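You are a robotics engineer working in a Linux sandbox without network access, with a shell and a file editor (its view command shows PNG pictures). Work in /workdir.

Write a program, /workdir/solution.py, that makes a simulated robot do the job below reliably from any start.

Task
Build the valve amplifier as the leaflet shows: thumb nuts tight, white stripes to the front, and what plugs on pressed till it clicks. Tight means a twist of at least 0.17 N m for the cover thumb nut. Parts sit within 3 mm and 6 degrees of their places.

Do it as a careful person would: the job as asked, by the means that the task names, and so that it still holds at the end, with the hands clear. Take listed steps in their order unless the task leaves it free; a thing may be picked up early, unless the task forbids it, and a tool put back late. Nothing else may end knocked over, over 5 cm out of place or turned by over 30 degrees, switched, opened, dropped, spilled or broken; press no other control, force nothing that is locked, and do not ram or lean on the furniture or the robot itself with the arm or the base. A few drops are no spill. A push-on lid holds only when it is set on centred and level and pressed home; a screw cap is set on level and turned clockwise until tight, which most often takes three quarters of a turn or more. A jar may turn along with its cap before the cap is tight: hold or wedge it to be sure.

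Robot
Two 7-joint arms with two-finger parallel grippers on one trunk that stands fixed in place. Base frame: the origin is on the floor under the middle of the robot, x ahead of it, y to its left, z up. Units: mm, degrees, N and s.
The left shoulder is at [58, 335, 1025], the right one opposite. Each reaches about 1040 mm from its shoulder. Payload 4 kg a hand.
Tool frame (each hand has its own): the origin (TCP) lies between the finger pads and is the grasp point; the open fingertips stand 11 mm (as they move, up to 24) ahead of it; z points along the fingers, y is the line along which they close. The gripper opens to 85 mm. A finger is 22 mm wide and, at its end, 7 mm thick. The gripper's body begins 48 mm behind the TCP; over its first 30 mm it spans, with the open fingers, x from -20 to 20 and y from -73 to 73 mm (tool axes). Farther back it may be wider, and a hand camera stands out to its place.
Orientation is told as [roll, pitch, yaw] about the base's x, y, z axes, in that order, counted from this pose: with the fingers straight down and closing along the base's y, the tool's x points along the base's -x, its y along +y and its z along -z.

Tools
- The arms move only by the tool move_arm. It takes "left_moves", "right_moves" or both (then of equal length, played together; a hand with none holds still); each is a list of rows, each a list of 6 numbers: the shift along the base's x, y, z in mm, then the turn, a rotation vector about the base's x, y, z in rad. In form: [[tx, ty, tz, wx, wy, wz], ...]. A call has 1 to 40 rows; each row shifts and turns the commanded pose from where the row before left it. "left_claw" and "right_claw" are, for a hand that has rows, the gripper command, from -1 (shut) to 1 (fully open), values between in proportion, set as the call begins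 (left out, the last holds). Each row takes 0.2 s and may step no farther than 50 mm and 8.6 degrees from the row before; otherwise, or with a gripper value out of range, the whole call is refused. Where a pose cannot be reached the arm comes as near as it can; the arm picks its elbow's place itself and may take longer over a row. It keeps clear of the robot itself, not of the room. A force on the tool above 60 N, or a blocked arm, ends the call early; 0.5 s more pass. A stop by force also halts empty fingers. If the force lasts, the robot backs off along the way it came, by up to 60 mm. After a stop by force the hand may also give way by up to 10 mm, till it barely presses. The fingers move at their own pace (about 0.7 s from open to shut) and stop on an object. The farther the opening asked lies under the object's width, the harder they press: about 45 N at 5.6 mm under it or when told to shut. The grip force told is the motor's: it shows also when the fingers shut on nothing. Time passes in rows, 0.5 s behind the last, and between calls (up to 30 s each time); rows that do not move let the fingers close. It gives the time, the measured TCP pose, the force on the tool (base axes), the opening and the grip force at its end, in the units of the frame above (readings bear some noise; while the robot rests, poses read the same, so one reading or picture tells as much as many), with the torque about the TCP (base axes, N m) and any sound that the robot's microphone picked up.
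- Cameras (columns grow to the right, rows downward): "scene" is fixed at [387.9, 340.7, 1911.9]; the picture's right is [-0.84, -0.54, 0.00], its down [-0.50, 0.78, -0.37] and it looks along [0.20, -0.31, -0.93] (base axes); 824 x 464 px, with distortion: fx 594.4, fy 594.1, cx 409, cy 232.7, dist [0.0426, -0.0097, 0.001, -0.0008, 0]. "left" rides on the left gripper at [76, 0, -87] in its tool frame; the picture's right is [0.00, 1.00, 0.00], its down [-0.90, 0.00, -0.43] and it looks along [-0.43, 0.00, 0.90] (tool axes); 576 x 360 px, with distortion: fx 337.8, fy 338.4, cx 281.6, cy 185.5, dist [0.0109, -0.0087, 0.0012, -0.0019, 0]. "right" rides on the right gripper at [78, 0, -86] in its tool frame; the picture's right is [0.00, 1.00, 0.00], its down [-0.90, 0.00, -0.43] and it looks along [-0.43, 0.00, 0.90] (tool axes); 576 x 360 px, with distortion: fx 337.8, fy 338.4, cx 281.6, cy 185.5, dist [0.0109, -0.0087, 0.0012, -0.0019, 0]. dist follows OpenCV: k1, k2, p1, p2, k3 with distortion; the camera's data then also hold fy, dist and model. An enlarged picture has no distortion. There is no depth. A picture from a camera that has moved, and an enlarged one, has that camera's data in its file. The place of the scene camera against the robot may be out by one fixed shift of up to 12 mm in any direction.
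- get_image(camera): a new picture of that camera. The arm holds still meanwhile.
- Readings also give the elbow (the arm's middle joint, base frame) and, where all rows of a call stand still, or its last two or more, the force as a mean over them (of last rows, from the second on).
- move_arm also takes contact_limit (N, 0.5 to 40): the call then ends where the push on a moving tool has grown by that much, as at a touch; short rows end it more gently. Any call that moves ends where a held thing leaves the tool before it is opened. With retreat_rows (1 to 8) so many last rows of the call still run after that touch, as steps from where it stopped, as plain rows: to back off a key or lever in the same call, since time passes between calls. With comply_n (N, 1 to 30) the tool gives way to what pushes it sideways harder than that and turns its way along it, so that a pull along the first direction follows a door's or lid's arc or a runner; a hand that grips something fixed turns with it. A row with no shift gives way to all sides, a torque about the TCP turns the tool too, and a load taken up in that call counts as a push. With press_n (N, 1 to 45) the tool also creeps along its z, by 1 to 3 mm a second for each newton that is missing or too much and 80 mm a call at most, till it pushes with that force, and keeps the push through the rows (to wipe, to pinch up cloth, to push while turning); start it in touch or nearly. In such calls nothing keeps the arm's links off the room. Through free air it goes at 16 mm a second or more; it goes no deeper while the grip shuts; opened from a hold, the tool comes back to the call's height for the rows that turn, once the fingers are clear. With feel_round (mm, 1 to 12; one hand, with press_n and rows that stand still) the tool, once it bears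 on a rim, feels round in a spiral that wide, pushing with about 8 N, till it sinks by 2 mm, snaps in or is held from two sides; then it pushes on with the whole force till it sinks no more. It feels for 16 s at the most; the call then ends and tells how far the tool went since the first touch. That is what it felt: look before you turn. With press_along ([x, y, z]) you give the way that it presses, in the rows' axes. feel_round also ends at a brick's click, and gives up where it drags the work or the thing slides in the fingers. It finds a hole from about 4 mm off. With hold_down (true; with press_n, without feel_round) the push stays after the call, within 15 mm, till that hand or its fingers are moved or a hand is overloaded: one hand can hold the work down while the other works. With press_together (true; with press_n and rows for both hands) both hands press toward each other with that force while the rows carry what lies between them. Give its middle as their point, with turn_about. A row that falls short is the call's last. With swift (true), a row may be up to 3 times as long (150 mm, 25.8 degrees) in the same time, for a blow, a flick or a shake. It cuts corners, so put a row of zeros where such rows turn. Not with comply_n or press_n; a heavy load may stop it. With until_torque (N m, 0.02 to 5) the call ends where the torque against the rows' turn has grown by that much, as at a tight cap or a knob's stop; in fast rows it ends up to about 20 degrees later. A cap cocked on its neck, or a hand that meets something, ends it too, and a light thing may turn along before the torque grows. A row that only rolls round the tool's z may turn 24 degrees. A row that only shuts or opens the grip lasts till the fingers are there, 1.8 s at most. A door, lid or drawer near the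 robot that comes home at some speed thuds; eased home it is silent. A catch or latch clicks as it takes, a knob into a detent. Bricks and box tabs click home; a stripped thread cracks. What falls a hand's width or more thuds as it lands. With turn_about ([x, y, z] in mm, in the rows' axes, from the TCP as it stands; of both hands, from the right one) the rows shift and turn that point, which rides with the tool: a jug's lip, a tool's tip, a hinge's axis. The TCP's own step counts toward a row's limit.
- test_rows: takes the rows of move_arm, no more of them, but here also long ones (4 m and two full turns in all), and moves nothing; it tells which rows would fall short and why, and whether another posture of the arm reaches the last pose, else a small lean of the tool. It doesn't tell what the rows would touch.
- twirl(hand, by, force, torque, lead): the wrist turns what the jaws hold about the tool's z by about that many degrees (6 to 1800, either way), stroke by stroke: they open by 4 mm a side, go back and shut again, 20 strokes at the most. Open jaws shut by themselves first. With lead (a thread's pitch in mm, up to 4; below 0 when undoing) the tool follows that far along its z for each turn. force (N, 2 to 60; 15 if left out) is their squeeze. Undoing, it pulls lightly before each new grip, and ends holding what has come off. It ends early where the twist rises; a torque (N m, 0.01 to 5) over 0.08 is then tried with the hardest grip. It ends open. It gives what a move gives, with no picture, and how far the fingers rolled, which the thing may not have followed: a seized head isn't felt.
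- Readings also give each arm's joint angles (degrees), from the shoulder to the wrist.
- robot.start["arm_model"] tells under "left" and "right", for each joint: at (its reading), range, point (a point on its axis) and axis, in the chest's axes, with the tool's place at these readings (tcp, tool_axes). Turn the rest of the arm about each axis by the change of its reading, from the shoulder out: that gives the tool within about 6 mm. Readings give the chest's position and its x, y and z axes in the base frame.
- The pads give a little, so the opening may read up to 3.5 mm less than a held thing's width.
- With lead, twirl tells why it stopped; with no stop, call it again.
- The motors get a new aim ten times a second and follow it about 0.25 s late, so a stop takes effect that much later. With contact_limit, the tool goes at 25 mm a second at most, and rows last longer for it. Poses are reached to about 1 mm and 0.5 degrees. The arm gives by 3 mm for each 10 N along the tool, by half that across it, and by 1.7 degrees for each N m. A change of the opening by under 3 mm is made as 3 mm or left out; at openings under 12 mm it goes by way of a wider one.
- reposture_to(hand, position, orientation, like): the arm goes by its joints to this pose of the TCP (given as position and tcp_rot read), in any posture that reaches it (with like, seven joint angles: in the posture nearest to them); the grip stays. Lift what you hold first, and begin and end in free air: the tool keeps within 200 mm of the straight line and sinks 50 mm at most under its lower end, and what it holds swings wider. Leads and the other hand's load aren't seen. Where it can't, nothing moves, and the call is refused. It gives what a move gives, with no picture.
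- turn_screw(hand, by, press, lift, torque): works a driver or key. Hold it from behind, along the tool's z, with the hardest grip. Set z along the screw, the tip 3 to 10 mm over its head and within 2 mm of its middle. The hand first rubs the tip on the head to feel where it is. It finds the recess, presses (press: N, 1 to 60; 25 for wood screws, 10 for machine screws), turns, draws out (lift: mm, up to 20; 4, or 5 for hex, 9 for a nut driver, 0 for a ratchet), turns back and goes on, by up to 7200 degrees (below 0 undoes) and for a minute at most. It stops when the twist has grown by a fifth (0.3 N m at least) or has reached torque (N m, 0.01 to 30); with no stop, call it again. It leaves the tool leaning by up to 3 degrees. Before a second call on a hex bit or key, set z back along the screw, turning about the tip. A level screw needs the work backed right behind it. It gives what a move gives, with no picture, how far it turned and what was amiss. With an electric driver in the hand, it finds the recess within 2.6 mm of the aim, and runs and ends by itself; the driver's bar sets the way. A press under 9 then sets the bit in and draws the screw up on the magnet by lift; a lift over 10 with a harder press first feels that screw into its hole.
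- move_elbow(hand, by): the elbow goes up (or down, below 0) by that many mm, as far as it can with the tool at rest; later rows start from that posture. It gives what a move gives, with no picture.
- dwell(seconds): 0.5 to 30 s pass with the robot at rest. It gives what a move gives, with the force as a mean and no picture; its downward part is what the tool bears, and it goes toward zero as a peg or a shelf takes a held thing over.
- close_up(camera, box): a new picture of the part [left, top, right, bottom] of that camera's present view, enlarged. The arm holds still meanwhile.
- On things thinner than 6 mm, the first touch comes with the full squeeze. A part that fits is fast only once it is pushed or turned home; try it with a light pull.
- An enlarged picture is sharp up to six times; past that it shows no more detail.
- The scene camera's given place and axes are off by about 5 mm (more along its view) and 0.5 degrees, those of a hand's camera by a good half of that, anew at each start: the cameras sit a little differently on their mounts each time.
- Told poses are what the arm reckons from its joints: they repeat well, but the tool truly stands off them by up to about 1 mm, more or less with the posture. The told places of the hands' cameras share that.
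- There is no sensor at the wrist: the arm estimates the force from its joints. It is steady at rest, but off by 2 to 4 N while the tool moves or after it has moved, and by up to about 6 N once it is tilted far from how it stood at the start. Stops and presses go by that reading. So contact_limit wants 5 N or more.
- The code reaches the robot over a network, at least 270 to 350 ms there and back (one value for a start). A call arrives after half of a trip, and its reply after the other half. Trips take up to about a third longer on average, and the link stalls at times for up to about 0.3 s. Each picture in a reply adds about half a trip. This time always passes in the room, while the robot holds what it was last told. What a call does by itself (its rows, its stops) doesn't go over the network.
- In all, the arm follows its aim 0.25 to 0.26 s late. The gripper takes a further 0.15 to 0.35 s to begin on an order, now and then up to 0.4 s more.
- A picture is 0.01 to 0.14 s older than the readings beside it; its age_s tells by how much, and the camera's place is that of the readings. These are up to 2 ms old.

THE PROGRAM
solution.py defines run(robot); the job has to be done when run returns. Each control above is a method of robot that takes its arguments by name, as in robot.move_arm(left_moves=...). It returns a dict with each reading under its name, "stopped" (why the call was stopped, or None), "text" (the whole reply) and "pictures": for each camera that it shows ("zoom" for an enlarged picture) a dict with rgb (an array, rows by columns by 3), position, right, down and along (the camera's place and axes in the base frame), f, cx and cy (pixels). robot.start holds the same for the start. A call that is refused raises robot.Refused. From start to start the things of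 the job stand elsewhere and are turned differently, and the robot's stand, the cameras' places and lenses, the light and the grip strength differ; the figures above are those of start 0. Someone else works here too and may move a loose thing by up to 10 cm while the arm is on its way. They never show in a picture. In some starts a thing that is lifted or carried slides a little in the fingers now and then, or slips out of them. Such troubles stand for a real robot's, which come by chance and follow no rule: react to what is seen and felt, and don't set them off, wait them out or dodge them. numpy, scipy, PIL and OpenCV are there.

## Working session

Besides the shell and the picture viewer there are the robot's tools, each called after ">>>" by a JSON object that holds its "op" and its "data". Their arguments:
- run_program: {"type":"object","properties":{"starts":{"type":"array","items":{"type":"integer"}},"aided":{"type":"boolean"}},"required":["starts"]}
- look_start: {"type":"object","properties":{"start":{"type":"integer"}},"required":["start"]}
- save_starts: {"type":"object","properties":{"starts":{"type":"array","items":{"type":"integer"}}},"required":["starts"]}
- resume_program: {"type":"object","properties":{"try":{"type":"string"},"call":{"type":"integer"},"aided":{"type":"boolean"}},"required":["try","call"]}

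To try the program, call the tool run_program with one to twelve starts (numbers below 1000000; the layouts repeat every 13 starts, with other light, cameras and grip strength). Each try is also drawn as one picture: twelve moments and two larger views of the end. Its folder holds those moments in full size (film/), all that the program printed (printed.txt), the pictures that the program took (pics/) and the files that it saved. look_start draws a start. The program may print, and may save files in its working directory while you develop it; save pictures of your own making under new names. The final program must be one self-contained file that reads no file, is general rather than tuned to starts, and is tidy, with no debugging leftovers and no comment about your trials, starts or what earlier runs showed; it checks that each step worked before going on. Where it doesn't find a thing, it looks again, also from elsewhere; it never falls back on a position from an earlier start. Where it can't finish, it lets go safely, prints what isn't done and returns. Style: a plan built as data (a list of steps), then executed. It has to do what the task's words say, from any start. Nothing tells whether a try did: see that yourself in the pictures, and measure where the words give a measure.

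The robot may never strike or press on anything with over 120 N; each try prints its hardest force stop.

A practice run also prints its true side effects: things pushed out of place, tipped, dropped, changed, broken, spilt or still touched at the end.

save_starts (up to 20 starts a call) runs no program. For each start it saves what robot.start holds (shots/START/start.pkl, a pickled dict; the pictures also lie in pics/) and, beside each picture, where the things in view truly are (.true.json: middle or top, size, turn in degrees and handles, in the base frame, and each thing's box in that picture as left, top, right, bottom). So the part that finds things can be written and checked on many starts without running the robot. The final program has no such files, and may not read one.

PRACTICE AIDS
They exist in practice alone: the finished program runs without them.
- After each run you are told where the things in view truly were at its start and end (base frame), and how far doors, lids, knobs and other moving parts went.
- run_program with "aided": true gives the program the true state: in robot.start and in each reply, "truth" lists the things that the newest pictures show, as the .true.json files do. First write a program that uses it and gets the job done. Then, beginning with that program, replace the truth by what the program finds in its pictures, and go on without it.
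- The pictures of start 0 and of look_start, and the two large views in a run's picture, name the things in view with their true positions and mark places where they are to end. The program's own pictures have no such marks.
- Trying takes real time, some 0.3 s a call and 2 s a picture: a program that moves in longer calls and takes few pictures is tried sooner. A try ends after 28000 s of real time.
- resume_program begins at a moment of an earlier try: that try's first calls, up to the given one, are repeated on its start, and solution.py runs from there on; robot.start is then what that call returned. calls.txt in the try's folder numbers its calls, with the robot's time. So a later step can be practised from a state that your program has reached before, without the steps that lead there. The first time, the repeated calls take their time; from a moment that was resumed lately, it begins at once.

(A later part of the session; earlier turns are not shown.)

View /workdir/view/vv.png

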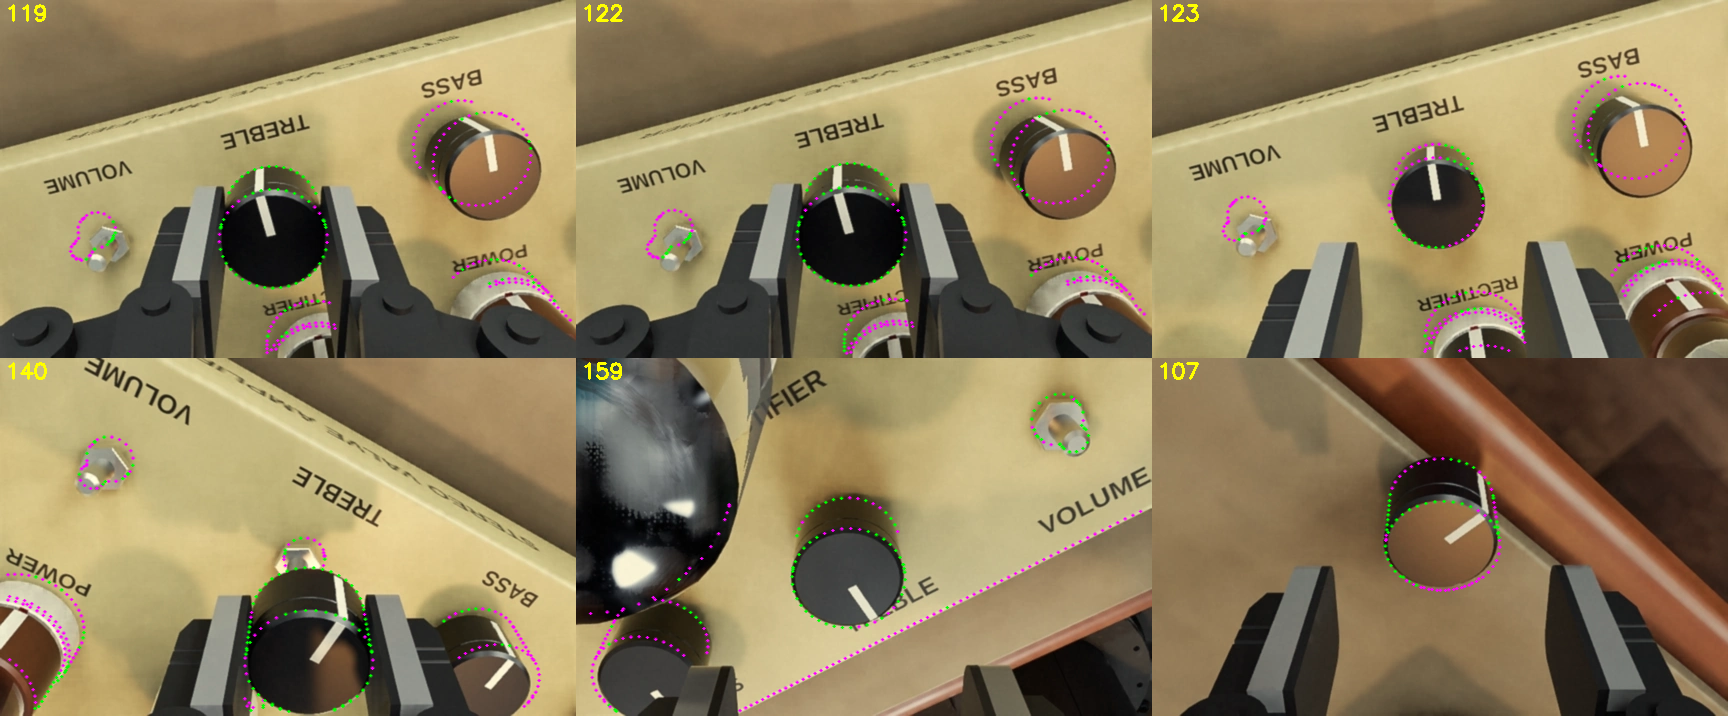

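```bash
cd /workdir && wc -l src/*.py && cat src/62_job.py
```

```text
    98 src/10_geom.py
   242 src/20_shape.py
   156 src/30_parts.py
   192 src/40_view.py
   104 src/50_arm.py
    71 src/52_room.py
   409 src/53_find.py
   173 src/54_look.py
   229 src/55_hand.py
   270 src/57_plan.py
   181 src/60_work.py
   357 src/62_job.py
    63 src/90_dev.py
  2545 total


# ---------------------------------------------------------------------------
# The job
# ---------------------------------------------------------------------------

TIGHT = 0.25  # N m: the twist that a thumb nut has to stand twice running, with a reserve over what is asked


class Job(Workplace):
    def choose(self, kind, seat):
        """The next move toward getting a thing of this kind onto the seat."""
        best = NO_MOVE
        things = sorted(self.loose(kind), key=lambda thing: (distance(thing.pose, seat.pose) > 25, not thing.upright,
                                                            not thing.read, distance(thing.pose, seat.pose)))
        things = things[:1] if things and distance(things[0].pose, seat.pose) <= 25 else things
        for thing in things:
            best = min(best, self.planner.next_move(thing, seat), key=lambda move: move.cost)
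            if best.cost < 16:
                return best
        if best.cost == np.inf or best.margin < 3:
            for thing in things if best is NO_MOVE else [best.thing]:
                clearing = self.planner.clearing_move(thing)
                if clearing.cost < np.inf:
                    return clearing
        if best.cost == np.inf:
            raise Trouble(f"no {kind.name} can be gripped" if things else f"no {kind.name} was found")
        return best

    def room(self, thing, tool, width):
        return margins(tool[None], np.array([width]), self.terrain(thing))[0]

    def approach(self, kind, seat):
        """Plans a move and brings the hand over its thing, till a look from there bears the plan out."""
        studied = None
        for _ in range(7):
            if not self.loose(kind):
                self.hunt(kind)
            move = self.choose(kind, seat)
            thing, hand, before = move.thing, move.hand, move.thing.pose
            informed = thing.read or move.place is not seat
            log('plan', thing.kind.name, thing.middle, round(lean(thing.pose)), hand.name, round(move.cost, 1), 'margin', move.margin, 'w', move.width, 'tilts', 180 - round(lean(thing.pose @ move.grasp)), 180 - round(lean(move.goal @ move.grasp)), 'to', move.goal[:3, 3], round(lean(move.goal)), move.place is seat)  #DEV
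            if not thing.read and (move.place is seat if thing.kind.plug else thing.lying):
                self.study(studied := thing)
                continue
            opening = opening_for(move.width, move.margin)
            tool = thing.pose @ move.grasp
            self.use(hand)
            self.go(hand, raised(tool, max(30, self.terrain().headroom([tool], gripper_points(opening))[0])), opening)
            view = hand.picture(around(thing.middle, thing.shape.radius + 35))
            seen = shows_well(view, thing, self.scene.bodies(thing), 0.45)
            if seen and thing not in review(self.scene, [view], thing):
                hand.mishaps.append(hand.aim)
                self.miss(thing)
                continue
            if seen and thing.kind.shape is KNOB and thing.upright:
                seen = read_stripe(view, thing, self.scene.bodies(thing))
            if not seen and thing is not studied:
                self.study(studied := thing)
            elif informed and angle_between(before, thing.pose) < 8:
                if self.room(thing, thing.pose @ move.grasp, move.width) >= min(move.margin, 5):
                    return move
        raise Trouble(f"the {kind.name} could not be made out")

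    def pick(self, move):
        """Comes down around the thing, grips it and lifts it."""
        thing, hand = move.thing, move.hand
        tool = thing.pose @ move.grasp
        hand.move(raised(tool, hand.aim[2, 3] - tool[2, 3]))
        if not hand.creep(tool):
            raise Trouble(f"the fingers met something on the way down to a {thing.kind.name}")
        view = hand.picture(around(thing.middle, thing.shape.radius + 8))
        others = self.scene.bodies(thing)
        fit = fit_edges([view], thing, belief((1.5, 1.5, 0.7), (1, 1, 2)), others, (2.5, 1.5, 0.8), 1.5)
        log('at grasp', round(fit.support, 2), fit.count, round(sighting(view, thing, others)[1], 1), motion(thing.pose, fit.pose, thing.middle) * [1, 1, 1, 57, 57, 57], 'hand off', apply(inverse(fit.pose @ move.grasp), hand.aim[:3, 3]))  #DEV
        share, likeness = sighting(view, thing, others)
        if share > 0.3 and fit.support < (0.3 if likeness > -0.5 else 0.6):
            raise Trouble(f"the {thing.kind.name} is no longer between the fingers")
        thing.pose = fit.pose if fit.support > 0.45 else thing.pose
        if distance(hand.aim, thing.pose @ move.grasp) > 1.3:
            hand.creep(pose(hand.aim[:3, :3], (thing.pose @ move.grasp)[:3, 3]))
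        hand.grip(0)
        load = Load(hand, thing, squared(thing.kind, inverse(thing.pose) @ hand.aim), move.width)
        if not load.gripped:
            raise Trouble(f"the fingers did not close on the {thing.kind.name}")
        start = hand.aim
        for height in (22, 44):  # what has clicked into a socket takes a pull
            if hand.move(raised(start, height), step=11)["stopped"]:
                break
            if hand.pose[2, 3] > start[2, 3] + 12:
                self.scene.things.remove(thing)
                self.load = load
                return
        else:
            hand.move(start, step=11, contact_limit=30)
        raise Trouble(f"the {thing.kind.name} did not come up")

    def line_up(self, place, goal):
        """Looks at the held thing and its place, and moves it to just over it. Gives how far it was off."""
        load, hand, thing = self.load, self.load.hand, self.load.thing
        thing.pose = hand.aim @ inverse(load.grasp)
        view = hand.picture(np.vstack([around(thing.middle, thing.shape.radius), around(goal[:3, 3], 62)]))
        thing.pose = hand.aim @ inverse(load.grasp)
        if not load.gripped:
            raise Trouble(f"the {thing.kind.name} has slipped")
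        if place.holder is self.scene.chassis:
            self.confirm_chassis(view, thing)
        elif place.holder:
            fit = self.scene.fit(place.holder, [view], extra=[thing])
            log('holder', round(fit.support, 2), fit.count, fit.pose[:3, 3] - place.holder.pose[:3, 3])  #DEV
            if fit.support > 0.45 and fit.count > 10:
                place.holder.pose = pose(place.holder.pose[:3, :3], fit.pose[:3, 3])
        backdrop = [body for body in self.scene.bodies() if body is not self.scene.table]  # foreign things lie on that
        fit = fit_held(view, thing, backdrop)
        if fit.support < 0.3 and sighting(view, Body(thing.shape, fit.pose), backdrop)[1] < 1:
            raise Trouble(f"the {thing.kind.name} is not between the fingers as it was")
        thing.pose = fit.pose
        if thing.kind.shape is KNOB and thing.upright:
            read_stripe(view, thing, self.scene.bodies())
        load.grasp, goal = inverse(thing.pose) @ hand.aim, place.now(goal)
        tool, height = goal @ load.grasp, place.entry + 4
        off = max(np.linalg.norm(apply(goal, z * Z)[:2] - apply(thing.pose, z * Z)[:2]) for z in (thing.shape.low[2], 20))
        log('line up', thing.pose[:3, 3] - goal[:3, 3], round(angle_between(thing.pose, goal), 1), round(off, 2))  #DEV
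        if not self.room(thing, raised(tool, place.home + 1), load.width):
            raise Trouble(f"the {thing.kind.name} sits badly between the fingers")
        level = raised(tool, max(hand.aim[2, 3] - tool[2, 3], height))
        if not hand.creep(level, raised(tool, height)):
            raise Trouble(f"the {thing.kind.name} met something on its way")
        return off

    def height(self, goal):
        """How high the held thing is over its goal."""
        return self.load.hand.pose[2, 3] - (goal @ self.load.grasp)[2, 3]

    def lower(self, place, goal):
        """Lowers the held thing till it touches, and tells whether it went into its place."""
        for _ in range(2):
            self.load.hand.move(raised(goal @ self.load.grasp, place.home - 4), step=2 + place.entry // 20, contact_limit=7)
            log('lowered', round(self.height(goal), 1))  #DEV
            if self.height(goal) < place.gate:
                return True
        return not place.holder

    def put(self, place, planned):
        """Carries the held thing to its place and lets it in there. Gives its pose."""
        load, hand = self.load, self.load.hand
        tool = place.now(planned) @ load.grasp
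        self.go(hand, raised(tool, max(place.entry + 15, self.terrain().headroom([tool], load.points)[0])))
        for attempt in range(3):
            for look in range(3 if place.holder else 1):
                if self.line_up(place, planned) < 0.9 and look:
                    break
            goal = place.now(planned)
            if self.lower(place, goal):
                return goal
            if attempt:
                hand.push(9, feel_round=4)
                log('felt', round(self.height(goal), 1), (hand.pose - goal @ load.grasp)[:2, 3])  #DEV
                if self.height(goal) < place.entry - 3:
                    goal = shift(*(hand.pose - goal @ load.grasp)[:2, 3], 0) @ goal
                    if self.lower(place, goal):
                        return goal
            if not hand.rise(place.entry + 8 - (hand.aim - goal @ load.grasp)[2, 3]):
                return goal  # only its place can hold it down
        raise Trouble(f"the {load.thing.kind.name} did not go into its place")

    def let_go(self, goal):
        """Opens the fingers and draws the hand up. The thing stays at the goal."""
        hand, thing, width = self.load.hand, self.load.thing, self.load.width
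        hand.ease_off()
        opening = opening_for(width, max(self.room(thing, hand.pose, width), 2))
        hand.grip(opening)
        self.load, thing.pose = None, goal
        self.scene.things.append(thing)
        hand.rise(max(25, self.terrain().headroom([hand.aim], gripper_points(opening))[0]))

    def press(self):
        """Presses the held thing home, harder and harder till it clicks."""
        hand = self.load.hand
        for force in (28, 37, 45):
            if not self.link.clicked:
                hand.push(force)
        if not self.link.clicked:
            hand.move(raised(hand.aim, -6), step=2)

    def check(self, hand, thing, seat):
        """Whether a thing sits on its seat, stripe to the front."""
        for bearing in (None, 0, 35, -35):
            if bearing is not None:
                front = direction(heading(-self.scene.chassis.pose[:3, 1]) + bearing, 32)
                if not (hand := self.look_from(apply(thing.pose, 20 * Z), front, 260)):
                    continue
            view, others = hand.picture(around(thing.middle, thing.shape.radius + 35)), self.scene.bodies(thing)
            self.confirm_chassis(view)
            fit = fit_edges([view], thing, belief(1.5, (1.5, 1.5, 3)), others, (2.5, 1.5, 0.8), 1.5)
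            T = find_stripe(view, thing.kind.shape, fit.pose, others) if thing.kind.striped else fit.pose
            off = inverse(self.scene.chassis.pose @ seat) @ (fit.pose if T is None else T)
            twisted = abs(wrap(heading(off[:3, 0]), thing.kind.period)) * (thing.kind.period > 15)
            log('check', thing.kind.name, T is not None, round(fit.support, 2), fit.count, off[:3, 3], round(lean(off), 1), round(wrap(heading(off[:3, 0]), thing.kind.period), 1))  #DEV
            sits = fit.support > 0.35 and np.linalg.norm(off[:2, 3]) < 3 and lean(off) < 5 and twisted < 5
            if T is not None and fit.support > 0.35:
                return sits
        return sits and thing.kind.plug  # a plug's key has let it in only the right way round

    def mount(self, kind, seat):
        """Makes the next move toward having a thing of this kind on the seat. Tells whether it now sits there."""
        place = Place(self.scene.chassis.pose @ seat, self.scene.chassis, kind.entry, kind.gate, kind.home)
        if not (thing := self.scene.seated(seat)):
            move = self.approach(kind, place)
            self.pick(move)
            self.link.clicked = False
            thing, goal = move.thing, self.put(move.place, move.goal)
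            if move.place is place and kind.clicks:
                self.press()
            self.let_go(raised(goal, 0 if self.link.clicked else move.place.home))
            thing.mounted = move.place is place and self.link.clicked == kind.clicks
        thing.mounted = thing.mounted and self.check(self.hand_near(thing), thing, seat)
        thing.stripe_seen = thing.stripe_seen and (thing.mounted or not thing.kind.plug)
        return thing.mounted

    def hand_near(self, thing):
        """A hand whose camera is at a thing."""
        hand = min(self.hands, key=lambda hand: distance(hand.pose, thing.pose))
        return hand if hand.sees(thing.middle, 350) else self.look_from(thing.middle, direction(180, 15), 260) or hand

    def tighten(self, kind, seat):
        """Turns the thumb nut on this seat clockwise, stroke by stroke. Tells whether it is tight."""
        if not (nut := self.scene.seated(seat)):
            self.mount(kind, seat)
            return False
        hand, hold, first, sweep = self.planner.strokes(nut, self.scene.chassis.pose @ seat)
        log('strokes', hand.name, 180 - round(lean(hold)), first, sweep)  #DEV

        def tool(yaw, height):
            return shift(apply(self.scene.chassis.pose @ seat, height * Z)) @ turn(Z, yaw) @ hold

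        def arc(start, end, height):
            return [tool(yaw, height) for yaw in np.linspace(start, end, int(abs(end - start) / 22) + 2)[1:]]

        yaw, twists = first - sweep / 2, [0]
        self.use(hand)
        self.go(hand, tool(yaw, 40), HALF_OPEN)
        view = hand.picture(around(nut.middle, 70))
        self.confirm_chassis(view)
        if sighting(view, nut, self.scene.bodies(nut))[1] < 0:
            nut.mounted = False
            raise Trouble("a thumb nut is not on its stud")
        hand.move(tool(yaw, 40))
        hand.creep(tool(yaw, 1.5))
        for _ in range(32):
            hand.follow(arc(yaw, first, 1.5), swift=True)
            if hand.off(tool(first, 1.5), 3.5):
                raise Trouble("the hand did not get round a thumb nut")
            hand.grip(0)
            if hand.width < 18:
                raise Trouble("the fingers did not close on a thumb nut")
            yaw = first - sweep + 5
            if hand.follow(arc(first, yaw, 0.5), swift=True, until_torque=0.55)["stopped"]:
                yaw = yaw - 5 + (heading(hand.pose[:3, 1]) - heading(tool(yaw, 0)[:3, 1]) + 20) % 360 - 20
                hand.follow([tool(yaw, 0.5)] * 3)
            held = hand.reading("wrist_torque")[2]  # the joints' friction is in this, and stays when the fingers open
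            hand.grip(HALF_OPEN)
            twists.append(held - hand.reading("wrist_torque")[2])
            log('stroke', round(first - yaw), held, round(twists[-1], 2))  #DEV
            if min(twists[-2:]) > TIGHT:
                nut.pose = self.scene.chassis.pose @ seat
                return hand.rise(40)
        raise Trouble("a thumb nut did not get tight")

    def recover(self):
        """After a trouble: frees the hands, sets down what one still holds, and looks for what got lost."""
        load = self.load
        self.link.call("dwell", seconds=1.5)
        for hand in self.hands:
            hand.aim = hand.pose
            hand.mishaps.append(hand.aim)
            hand.ease_off()
            if hand.reading("grasp_force") > 8 and not (load and load.hand is hand):
                hand.grip(max(hand.width + 14, HALF_OPEN))
        if not load:
            return
        hand, thing = load.hand, load.thing
        load.troubles += 1
        thing.stripe_seen = False
        if load.gripped and not hand.rise(20):
            return self.let_go(hand.pose @ inverse(load.grasp))
        if load.gripped and load.troubles < 3 and (way := self.planner.way_down(hand, thing, load.grasp, load.width)):
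            return self.let_go(self.put(*way))
        thing.pose = hand.pose @ inverse(load.grasp)
        if hand.width > 2.5:
            if load.troubles < 6 and (spots := self.planner.roomy_spots(thing.shape.radius, self.terrain())):
                over = shift(spots[load.troubles // 4 % len(spots)] - thing.middle) @ hand.pose
                self.go(hand, raised(over, self.terrain().headroom([over], load.points)[0]))
            hand.move(raised(hand.aim, -200), step=5, contact_limit=7)
            thing.pose = hand.pose @ inverse(load.grasp)
        hand.grip(min(max(hand.width, load.width) + 12, 85))
        self.load = None
        hand.rise(60)
        self.hunt(thing.kind, np.r_[thing.middle[:2], self.scene.floor(thing.middle[None]) + 10])

    def attempt(self, action, *arguments):
        """What the action gives, or None after a trouble."""
        try:
            if self.troubled:
                self.recover()
            self.troubled = False
            return action(self, *arguments)
        except (Trouble, ValueError) as trouble:
            log(traceback.format_exc() if isinstance(trouble, ValueError) else '')  #DEV
            print(f"  {trouble}")
            self.troubled = True

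    def carry_out(self, step):
        """Tries a step till it is done, and tells whether it is."""
        for hand in self.hands:
            hand.mishaps.clear()
        return any(self.attempt(step.action, *step.arguments) for _ in range(step.tries))

    def withdraw(self):
        """Takes both hands clear of the work."""
        for hand in sorted(self.hands, key=lambda hand: hand.parked):
            self.park(hand)
        return True


@dataclass
class Step:
    name: str
    action: object  # a method of the job that tells whether the step is done
    arguments: tuple = ()
    tries: int = 14


def make_plan():
    """The steps of the leaflet, in its order."""
    plan = [Step("find the chassis and the parts", Job.survey, tries=3)]
    for kind in KINDS.values():
        for number, seat in enumerate(kind.seats, 1):
            plan.append(Step(f"put on {kind.name} {number}", Job.mount, (kind, seat)))
            if kind.shape is NUT:
                plan.append(Step(f"tighten {kind.name} {number}", Job.tighten, (kind, seat), tries=6))
    return plan


def run(robot):
    job, plan = Job(robot), make_plan()
    plan = begin(job, plan)  #DEV
    for number, step in enumerate(plan):
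        if not job.carry_out(step):
            print("FAILED", step.name); DEV['failed'] = DEV.get('failed', 0) + 1  #DEV
            if DEV['failed'] < 2: continue  #DEV
            print("not done:", ", ".join(left.name for left in plan[number:]))
            break
        print("done:", step.name)
        checkpoint(job, plan[number + 1:])  #DEV
    if not job.carry_out(Step("take the hands clear", Job.withdraw, tries=8)):
        print("not done: take the hands clear")
```

```bash
cd /workdir && cat src/60_work.py && cat src/55_hand.py
```

```text
# ---------------------------------------------------------------------------
# The workplace: getting about in it, and keeping track of what is in it
# ---------------------------------------------------------------------------

# From where a hand surveys its half of the table: the point that it looks at (x, and y to its own side),
# the camera's distance, and the tool's yaw and tilt.
SURVEY_STANCES = [(665, 230, 500, 0, 17), (688, 230, 580, 180, -21)]
FURTHER_STANCES = [(680, 20, 450, 180, -30), (690, 500, 480, 180, -21), (830, 260, 480, 180, -35), (540, 300, 450, 180, -5)]
# From where a thing is studied: the bearing and the slant of the camera as seen from it, and their distance.
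SIDE_LOOKS = [(180, 35, 300), (100, 35, 300), (260, 35, 300), (35, 19, 220), (325, 19, 220),
              (140, 35, 300), (220, 35, 300), (70, 25, 250), (290, 25, 250)]
TOP_LOOKS = [(180, 20, 300), (290, 20, 280), (70, 20, 280)]
UNKNOWN_TABLE = Terrain(np.full(MAP_SIZE, TABLE_HEIGHT + 150, np.float32))


@dataclass(eq=False)
class Load:
    """A thing in a hand."""
    hand: Hand
    thing: Thing
    grasp: np.ndarray
    width: int
    troubles: int = 0

    @property
    def points(self):
        return np.vstack([gripper_points(self.width), apply(inverse(self.grasp), self.thing.kind.shape.hull(6))])

    @property
    def gripped(self):
        return abs(self.hand.width - self.width) < 5.5


class Workplace:
    """The two hands and what they know of the table."""

    def __init__(self, robot):
        self.link = Link(robot)
        self.hands = [Hand(self.link, name) for name in ("left", "right")]
        self.scene = self.planner = self.load = None
        self.troubled = False

    def terrain(self, *but):
        return self.scene.terrain(*but) if self.scene else UNKNOWN_TABLE

    def go(self, hand, T, width=None):
        """Takes a hand through free air. An empty one opens to the width on its way."""
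        hand.parked = False
        if self.load and self.load.hand is hand:
            hand.travel(T, self.terrain(), self.load.points)
        else:
            openings = sorted(int(np.clip(opening, 0, 85)) for opening in (hand.width, width or hand.width))
            hand.travel(T, self.terrain(), closing_points(*openings), width)

    def park(self, hand):
        if not hand.parked:
            self.go(hand, tool_pose((400, 500 * hand.side, 1080), 180, -10))
            hand.parked = True

    def use(self, hand):
        for other in self.hands:
            if other is not hand:
                self.park(other)

    def views_from(self, hand, stance):
        x, y, span, yaw, tilt = stance
        target = np.array([x, y * hand.side, TABLE_HEIGHT + MAT_THICKNESS])
        self.go(hand, hand.facing(tool_pose((0, 0, 0), yaw, tilt), target, span), HALF_OPEN)
        return hand.panorama()

    def look_from(self, target, towards, span):
        """Takes the hand that gets there most easily to where it sees a point from one side. Gives that hand."""
        terrain, options = self.terrain(), []
        for hand in self.hands:
            poses = hand.vantages(target, span, towards)
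            poses = poses[(terrain.headroom(poses, gripper_points(60)) == 0) & (poses[:, 2, 2] < -0.4)]
            for T, ease in zip(poses, hand.arm.postures(poses)[1].max((0, 2))) if len(poses) else ():
                options += [(angle_between(hand.aim, T) / 60 + 3 * hand.parked + 20 / ease, hand, T)] if ease > 10 else []
        if not options:
            return None
        _, hand, T = min(sorted(options, key=lambda option: option[0])[:5], key=lambda o: o[0] + o[1].strain(o[2]))
        self.use(hand)
        self.go(hand, T, 60)
        return hand

    def seek_chassis(self, groups):
        """The chassis, as each hand's group of views shows it. They grow by further views till they do."""
        further = list(itertools.product(FURTHER_STANCES, zip(self.hands, groups)))
        while not (chassis := find_chassis([Evidence(view) for views in groups for view in views], TABLE_HEIGHT)):
            if not further:
                raise Trouble("the chassis was not found")
            stance, (hand, views) = further.pop(0)
            self.use(hand)
            views += self.views_from(hand, stance)
        return chassis

    def survey(self):
        """Calibrates the cameras, and finds the chassis, the mat and all that lies around."""
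        groups = [[view for stance in SURVEY_STANCES for view in self.views_from(hand, stance)] for hand in self.hands]
        for hand, views in zip(self.hands, groups):
            hand.calibrate(views)
        chassis = self.seek_chassis(groups)
        views = groups[0] + groups[1]
        for _ in range(2):
            for hand, group, error in zip(self.hands, groups, camera_turns(groups, chassis)):
                hand.mount = hand.mount @ twist(np.r_[0, 0, 0, error], inverse(hand.mount)[:3, 3])
                for view in group:
                    hand.locate(view)
            chassis.pose = fit_chassis(views, chassis.pose)
        evidence = [Evidence(view) for view in views]
        self.scene = Scene(evidence, chassis)
        self.scene.search(evidence)
        self.planner = Planner(self.scene, self.hands)
        log('survey', chassis.pose[:3, 3], heading(chassis.pose[:3, 0]), [(k.name, self.scene.lacking(k)) for k in KINDS.values() if self.scene.lacking(k)])  #DEV
        return True

    def confirm_chassis(self, view, *extra):
        """Refits the chassis in a view. If it isn't there, finds it anew, which ends what the hand was doing."""
        if not follow_chassis(view, self.scene, extra):
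            busy_first = sorted(self.hands, key=lambda hand: hand.parked)
            views = {hand: self.views_from(hand, SURVEY_STANCES[1]) for hand in busy_first}
            self.scene.move_chassis(self.seek_chassis([views[hand] for hand in self.hands]).pose)
            raise Trouble("the chassis was not where it had been")

    def loose(self, kind):
        return [thing for thing in self.scene.things if thing.kind is kind and not thing.mounted]

    def hunt(self, kind, near=None):
        """Looks from one side after another till all things of a kind are known again."""
        views = []
        for towards in [direction(180, 8), direction(90, 28), direction(270, 28)] if near is not None else ():
            if hand := self.look_from(near, towards, 330):
                views.append(hand.picture(around(near, 130)))
                review(self.scene, views)
                if not self.scene.lacking(kind):
                    return
        hands = sorted(self.hands, key=lambda hand: hand.parked)
        for stance, hand in itertools.product(SURVEY_STANCES[::-1] + FURTHER_STANCES, hands):
            self.use(hand)
            views = views[-6:] + self.views_from(hand, stance)
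            review(self.scene, views)
            if not self.scene.lacking(kind):
                return

    def study(self, thing):
        """Looks at a thing from one side after another till it is seen, with its stripe, or proves to be elsewhere."""
        blank = 0
        for number, (bearing, slant, span) in enumerate(SIDE_LOOKS if thing.kind.plug else TOP_LOOKS):
            towards = unit(1.2 * Z + thing.pose[:3, 2] * (-1) ** number) if thing.lying else direction(bearing, slant)
            if hand := self.look_from(thing.middle, towards, span):
                view = hand.picture(around(thing.middle, 60))
                if not shows_well(view, thing, self.scene.bodies(thing), 0.4):
                    continue
                if thing not in review(self.scene, [view], thing):
                    return self.miss(thing)
                if not thing.kind.striped or lean(thing.pose) > 145 or read_stripe(view, thing, self.scene.bodies(thing)):
                    return self.read_others(hand) if thing.kind.plug else None
                blank += 1
        if blank < 2 or thing.kind.plug or not thing.upright:
            raise Trouble(f"a {thing.kind.name} could not be seen well enough")
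        thing.pose = thing.overturned  # a knob with no stripe on top stands on its head

    def read_others(self, hand):
        """Reads the stripes of the other standing plugs that the hand's camera sees from where it is."""
        for thing in self.scene.things:
            if thing.kind.plug and thing.upright and not thing.read and hand.sees(thing.pose[:3, 3], 400):
                view = hand.picture(around(thing.middle, 55))
                fit = self.scene.fit(thing, [view], 3)
                log('other', thing.kind.name, thing.middle, fit.pose[:3, 3] - thing.pose[:3, 3], round(fit.support, 2), fit.count)  #DEV
                if fit.support > 0.6 and fit.count > 50:
                    thing.pose = fit.pose
                    read_stripe(view, thing, self.scene.bodies(thing))

    def miss(self, thing):
        """Gives up a thing that is not where it was, and looks for it around there."""
        if thing in self.scene.things:
            self.scene.things.remove(thing)
        if self.scene.lacking(thing.kind):
            self.hunt(thing.kind, thing.middle)


# ---------------------------------------------------------------------------
# One hand: its readings, its moves and its camera
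# ---------------------------------------------------------------------------

class Trouble(Exception):
    """A step did not go as it should; it may be tried again."""


class Link:
    """The robot, with its newest readings, and whether something was heard to click home and not come off since."""

    def __init__(self, robot):
        self.robot, self.readings, self.clicked = robot, dict(robot.start), False

    def call(self, name, **arguments):
        try:
            reply = getattr(self.robot, name)(**arguments)
        except self.robot.Refused as refusal:
            raise Trouble(f"{name} was refused: {refusal}") from refusal
        self.readings.update(reply)
        heard = " ".join(line for line in reply["text"].splitlines() if line.startswith("heard"))
        for sound in re.findall("snap|click|pop", heard):
            self.clicked = sound != "pop"
        note(self, name, arguments, reply)  #DEV
        return reply


class Hand:
    SIGHT = unit([0, -0.19, 1])  # in the camera's frame: the middle of what it sees above the fingers

    def __init__(self, link, name):
        self.link, self.name = link, name
        start = link.robot.start
        self.side = 1 if name == "left" else -1
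        self.arm = Kinematics(start["arm_model"][name], pose(np.transpose(start["chest axes"]), start["chest position"]))
        self.lens = View(link.call("get_image", camera=name)["pictures"][name])
        self.told_mount = self.mount = inverse(self.pose) @ self.lens.told  # the camera in the tool frame
        self.balance = np.ones(3, np.float32)
        self.aim, self.parked = self.pose, False
        self.mishaps = []  # the poses at which it has run into trouble in this step
        self.retreat = np.array([380, 380 * self.side, 1300])

    def reading(self, what):
        return np.array(self.link.readings[f"{self.name}_{what}"], float)

    @property
    def pose(self):
        R = Rotation.from_euler("xyz", self.reading("tcp_rot"), degrees=True).as_matrix()
        return pose(R @ FINGERS_DOWN, self.reading("position"))

    @property
    def width(self):
        return float(self.reading("width"))

    @property
    def joints(self):
        return self.reading("joint angles")

    def follow(self, path, width=None, **options):
        """Moves through these poses, one a row; the fingers set out for the width as it begins."""
        if width is not None:
            options[f"{self.name}_claw"] = float(np.clip(width / 42.5 - 1, -1, 1))
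        for first in range(0, len(path), 40):
            poses = [self.aim, *path[first:first + 40]]
            rows = [np.r_[B[:3, 3] - A[:3, 3], rotvec(B[:3, :3] @ A[:3, :3].T)].tolist()
                    for A, B in zip(poses, poses[1:])]
            reply = self.link.call("move_arm", **{f"{self.name}_moves": rows}, **options)
            moved(self, poses, reply, options)  #DEV
            self.aim = self.pose if reply["stopped"] or "press_n" in options else poses[-1]
            if reply["stopped"]:
                break
        return reply

    def move(self, *goals, step=45.0, **options):
        """Moves in straight lines through the goals."""
        path = [T for A, B in zip((self.aim, *goals), goals) for T in blend(A, B, step=step)]
        return self.follow(path, **options)

    def creep(self, *goals):
        """Moves gently, and tells whether it got through. The force reading wavers, so a touch must come twice."""
        touched = all(self.move(*way, step=10, contact_limit=9)["stopped"] for way in (goals, goals[-1:]))
        return not self.off(goals[-1], 3.5 if touched else 6)

    def grip(self, width):
        return self.follow([self.aim], width=width)

    def push(self, force, **options):
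        """Presses down with this force, which stays on."""
        return self.follow([self.aim] * 3, press_n=force, press_along=[0, 0, -1], **options)

    def ease_off(self):
        """Takes off most of the push that the hand has on something below it."""
        if self.reading("force")[2] > 11:
            self.push(6)

    def rise(self, height):
        """Goes straight up, and tells whether it got there. A push that was still on leaves it short at first."""
        goal = raised(self.aim, height)
        for _ in range(2):
            stopped = self.move(goal, step=20)["stopped"]
            if stopped or not self.off(goal, 4):
                return not stopped
            self.aim = self.pose
        return False

    def off(self, goal, slack):
        return distance(self.pose, goal) > slack or angle_between(self.pose, goal) > 0.6 * slack

    def route(self, goal, terrain, load):
        """The rows to the goal, rolling whichever way the wrist can, with their ease and the last posture."""
        routes = []
        for long_way in (False, True):
            path = terrain.arch(self.aim, goal, load, long_way)
            joints, ease = self.arm.follow(self.joints, path)
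            routes.append((path, ease, joints))
            if ease > 5:
                break
        return max(routes, key=lambda route: route[1])

    def dread(self, poses):
        """A cost for each of these poses that is like one at which something has gone wrong."""
        return sum(6 * ((np.linalg.norm(poses[:, :2, 3] - T[:2, 3], axis=1) < 30)
                        & (np.einsum("kij,ij->k", poses[:, :3, :3], T[:3, :3]) > 2.75)) for T in self.mishaps)

    def strain(self, *goals):
        """A cost for the way to a goal and on to a second: for long rolls, changes of posture and joint stops."""
        cost, joints, here = 0.0, self.joints, self.aim
        for goal, posture_cost in zip(goals, (4, 25)):
            over = shift(70 * Z) @ goal
            for long_way in (False, True):
                reached, ease = self.arm.follow(joints, [*blend(here, over, long_way, 70, 15), goal, over])
                if ease > 5:
                    cost += 1.5 * long_way + max(15 - ease, 0) / 3
                    break
            else:
                postures, ease = self.arm.postures([over])
                cost, reached = cost + posture_cost, postures.reshape(-1, 7)[ease.argmax()]
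            joints, here = reached, over
        return cost

    def travel(self, goal, terrain, load, width=None):
        """Goes through free air, by way of a change of posture if the goal asks for one."""
        for slack in (3.5, 7):
            path, ease, _ = self.route(goal, terrain, load)
            if ease < 1:
                self.change_posture(goal, terrain, load)
                path = terrain.arch(self.aim, goal, load)
            stopped = self.follow(path, width)["stopped"]
            if stopped:
                raise Trouble(f"the {self.name} hand did not get through: {stopped}")
            if not self.off(goal, slack):
                return
            self.aim = self.pose
        raise Trouble(f"the {self.name} hand fell short")

    def change_posture(self, goal, terrain, load):
        """Draws back, and takes the posture from which the goal is easiest to reach."""
        postures, ease = self.arm.postures([goal])
        if ease.max() < 1:
            raise Trouble(f"a pose is out of the {self.name} hand's reach")
        before, after = (pose(T[:3, :3], self.retreat + 230 * T[:3, 2]) for T in (self.aim, goal))
        if self.aim[0, 3] > 520 or self.aim[2, 3] < 1000:
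            self.follow(terrain.arch(self.aim, before, load))
        like, _ = self.arm.follow(postures.reshape(-1, 7)[ease.argmax()], terrain.arch(goal, after, load))
        rotation = Rotation.from_matrix(after[:3, :3] @ FINGERS_DOWN).as_euler("xyz", degrees=True)
        self.link.call("reposture_to", hand=self.name, position=after[:3, 3].tolist(), orientation=rotation.tolist(),
                       like=np.clip(like, *self.arm.limits.T).tolist())
        self.aim = self.pose

    def facing(self, T, target, span):
        """The tool's pose, turned like T, from which the camera sees the target at this distance."""
        return shift(target - apply(T @ self.mount, span * self.SIGHT)) @ T

    def vantages(self, target, span, towards):
        """The poses from which the camera sees the target from this direction."""
        down = pose(FINGERS_DOWN)
        T = twist(np.r_[0, 0, 0, swing((down @ self.mount)[:3, :3] @ self.SIGHT, -towards)], np.zeros(3)) @ down
        return np.array([self.facing(turn(towards, roll) @ T, target, span) for roll in range(0, 360, 30)])

    def sees(self, point, span):
        """Whether a point is in the camera's view, above the fingers and within this distance."""
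        x, y, z = apply(inverse(self.pose @ self.mount), point)
        return 0 < z < span and abs(x) < 0.7 * z and -0.45 * z < y < 0.35 * z

    def close_up(self, box):
        view = View(self.link.call("close_up", camera=self.name, box=box)["pictures"]["zoom"])
        view.rgb, view.tool, view.width = view.rgb * self.balance, self.pose, self.width
        self.locate(view)
        keep(self, view)  #DEV
        return view

    def locate(self, view):
        """Places a view and the hand in it. The camera's told pose is steadier than the tool's."""
        tool = view.told @ inverse(self.told_mount)
        view.pose = tool @ self.mount
        view.hands = [Body(gripper(round(np.clip(view.width + 2, 0, 85))), tool)]

    def picture(self, points):
        """An enlarged picture that holds these points. Later moves start from where it shows the hand to be."""
        self.lens.pose = self.pose @ self.mount
        pixels, size = self.lens.project(points), self.lens.size
        half = size / 2 * np.clip((np.ptp(pixels, axis=0) / size).max(), 1 / 6, 1)
        middle = np.clip((pixels.min(0) + pixels.max(0)) / 2, half, size - half)
        view = self.close_up(np.round(np.r_[middle - half, middle + half]).astype(int).tolist())
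        self.aim = view.hands[0].pose
        return view

    def panorama(self):
        """Two pictures that hold all that the camera sees above the fingers."""
        width, height = self.lens.size.tolist()
        return [self.close_up([int(left * width), 0, int((left + 0.69) * width), int(0.69 * height)]) for left in (0, 0.31)]

    def calibrate(self, views):
        """Finds the camera's true place against the fingers, which must be half open, and its colour balance."""
        mounts = np.array([self.told_mount] + [inverse(view.tool) @ view.told for view in views])
        self.told_mount = pose(Rotation.from_matrix(mounts[:, :3, :3]).mean().as_matrix(), mounts[:, :3, 3].mean(0))
        self.balance = colour_balance(views)
        pads = pad_edges(self.width)
        view = self.picture(apply(self.pose, [(11, y, z) for y in (-44, 44) for z in (-22, 32)]))
        view.pose, view.hands = self.told_mount, []
        T = slide_to_edges([view], Body(pads, np.eye(4)), lattice((8, 8, 11), 1.5, self.told_mount[:3, :3]))
        fit = fit_edges([view], Body(pads, T), belief(4, 0.001), reaches=(1.5, 1, 0.5, 0.5), spacing=1)
        log('fingers', self.name, round(fit.support, 2), fit.pose[:3, 3], self.balance)  #DEV
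        self.mount = inverse(fit.pose) @ self.told_mount if fit.support > 0.5 else self.told_mount
        for view in views:
            view.rgb = view.rgb * self.balance
            self.locate(view)
```

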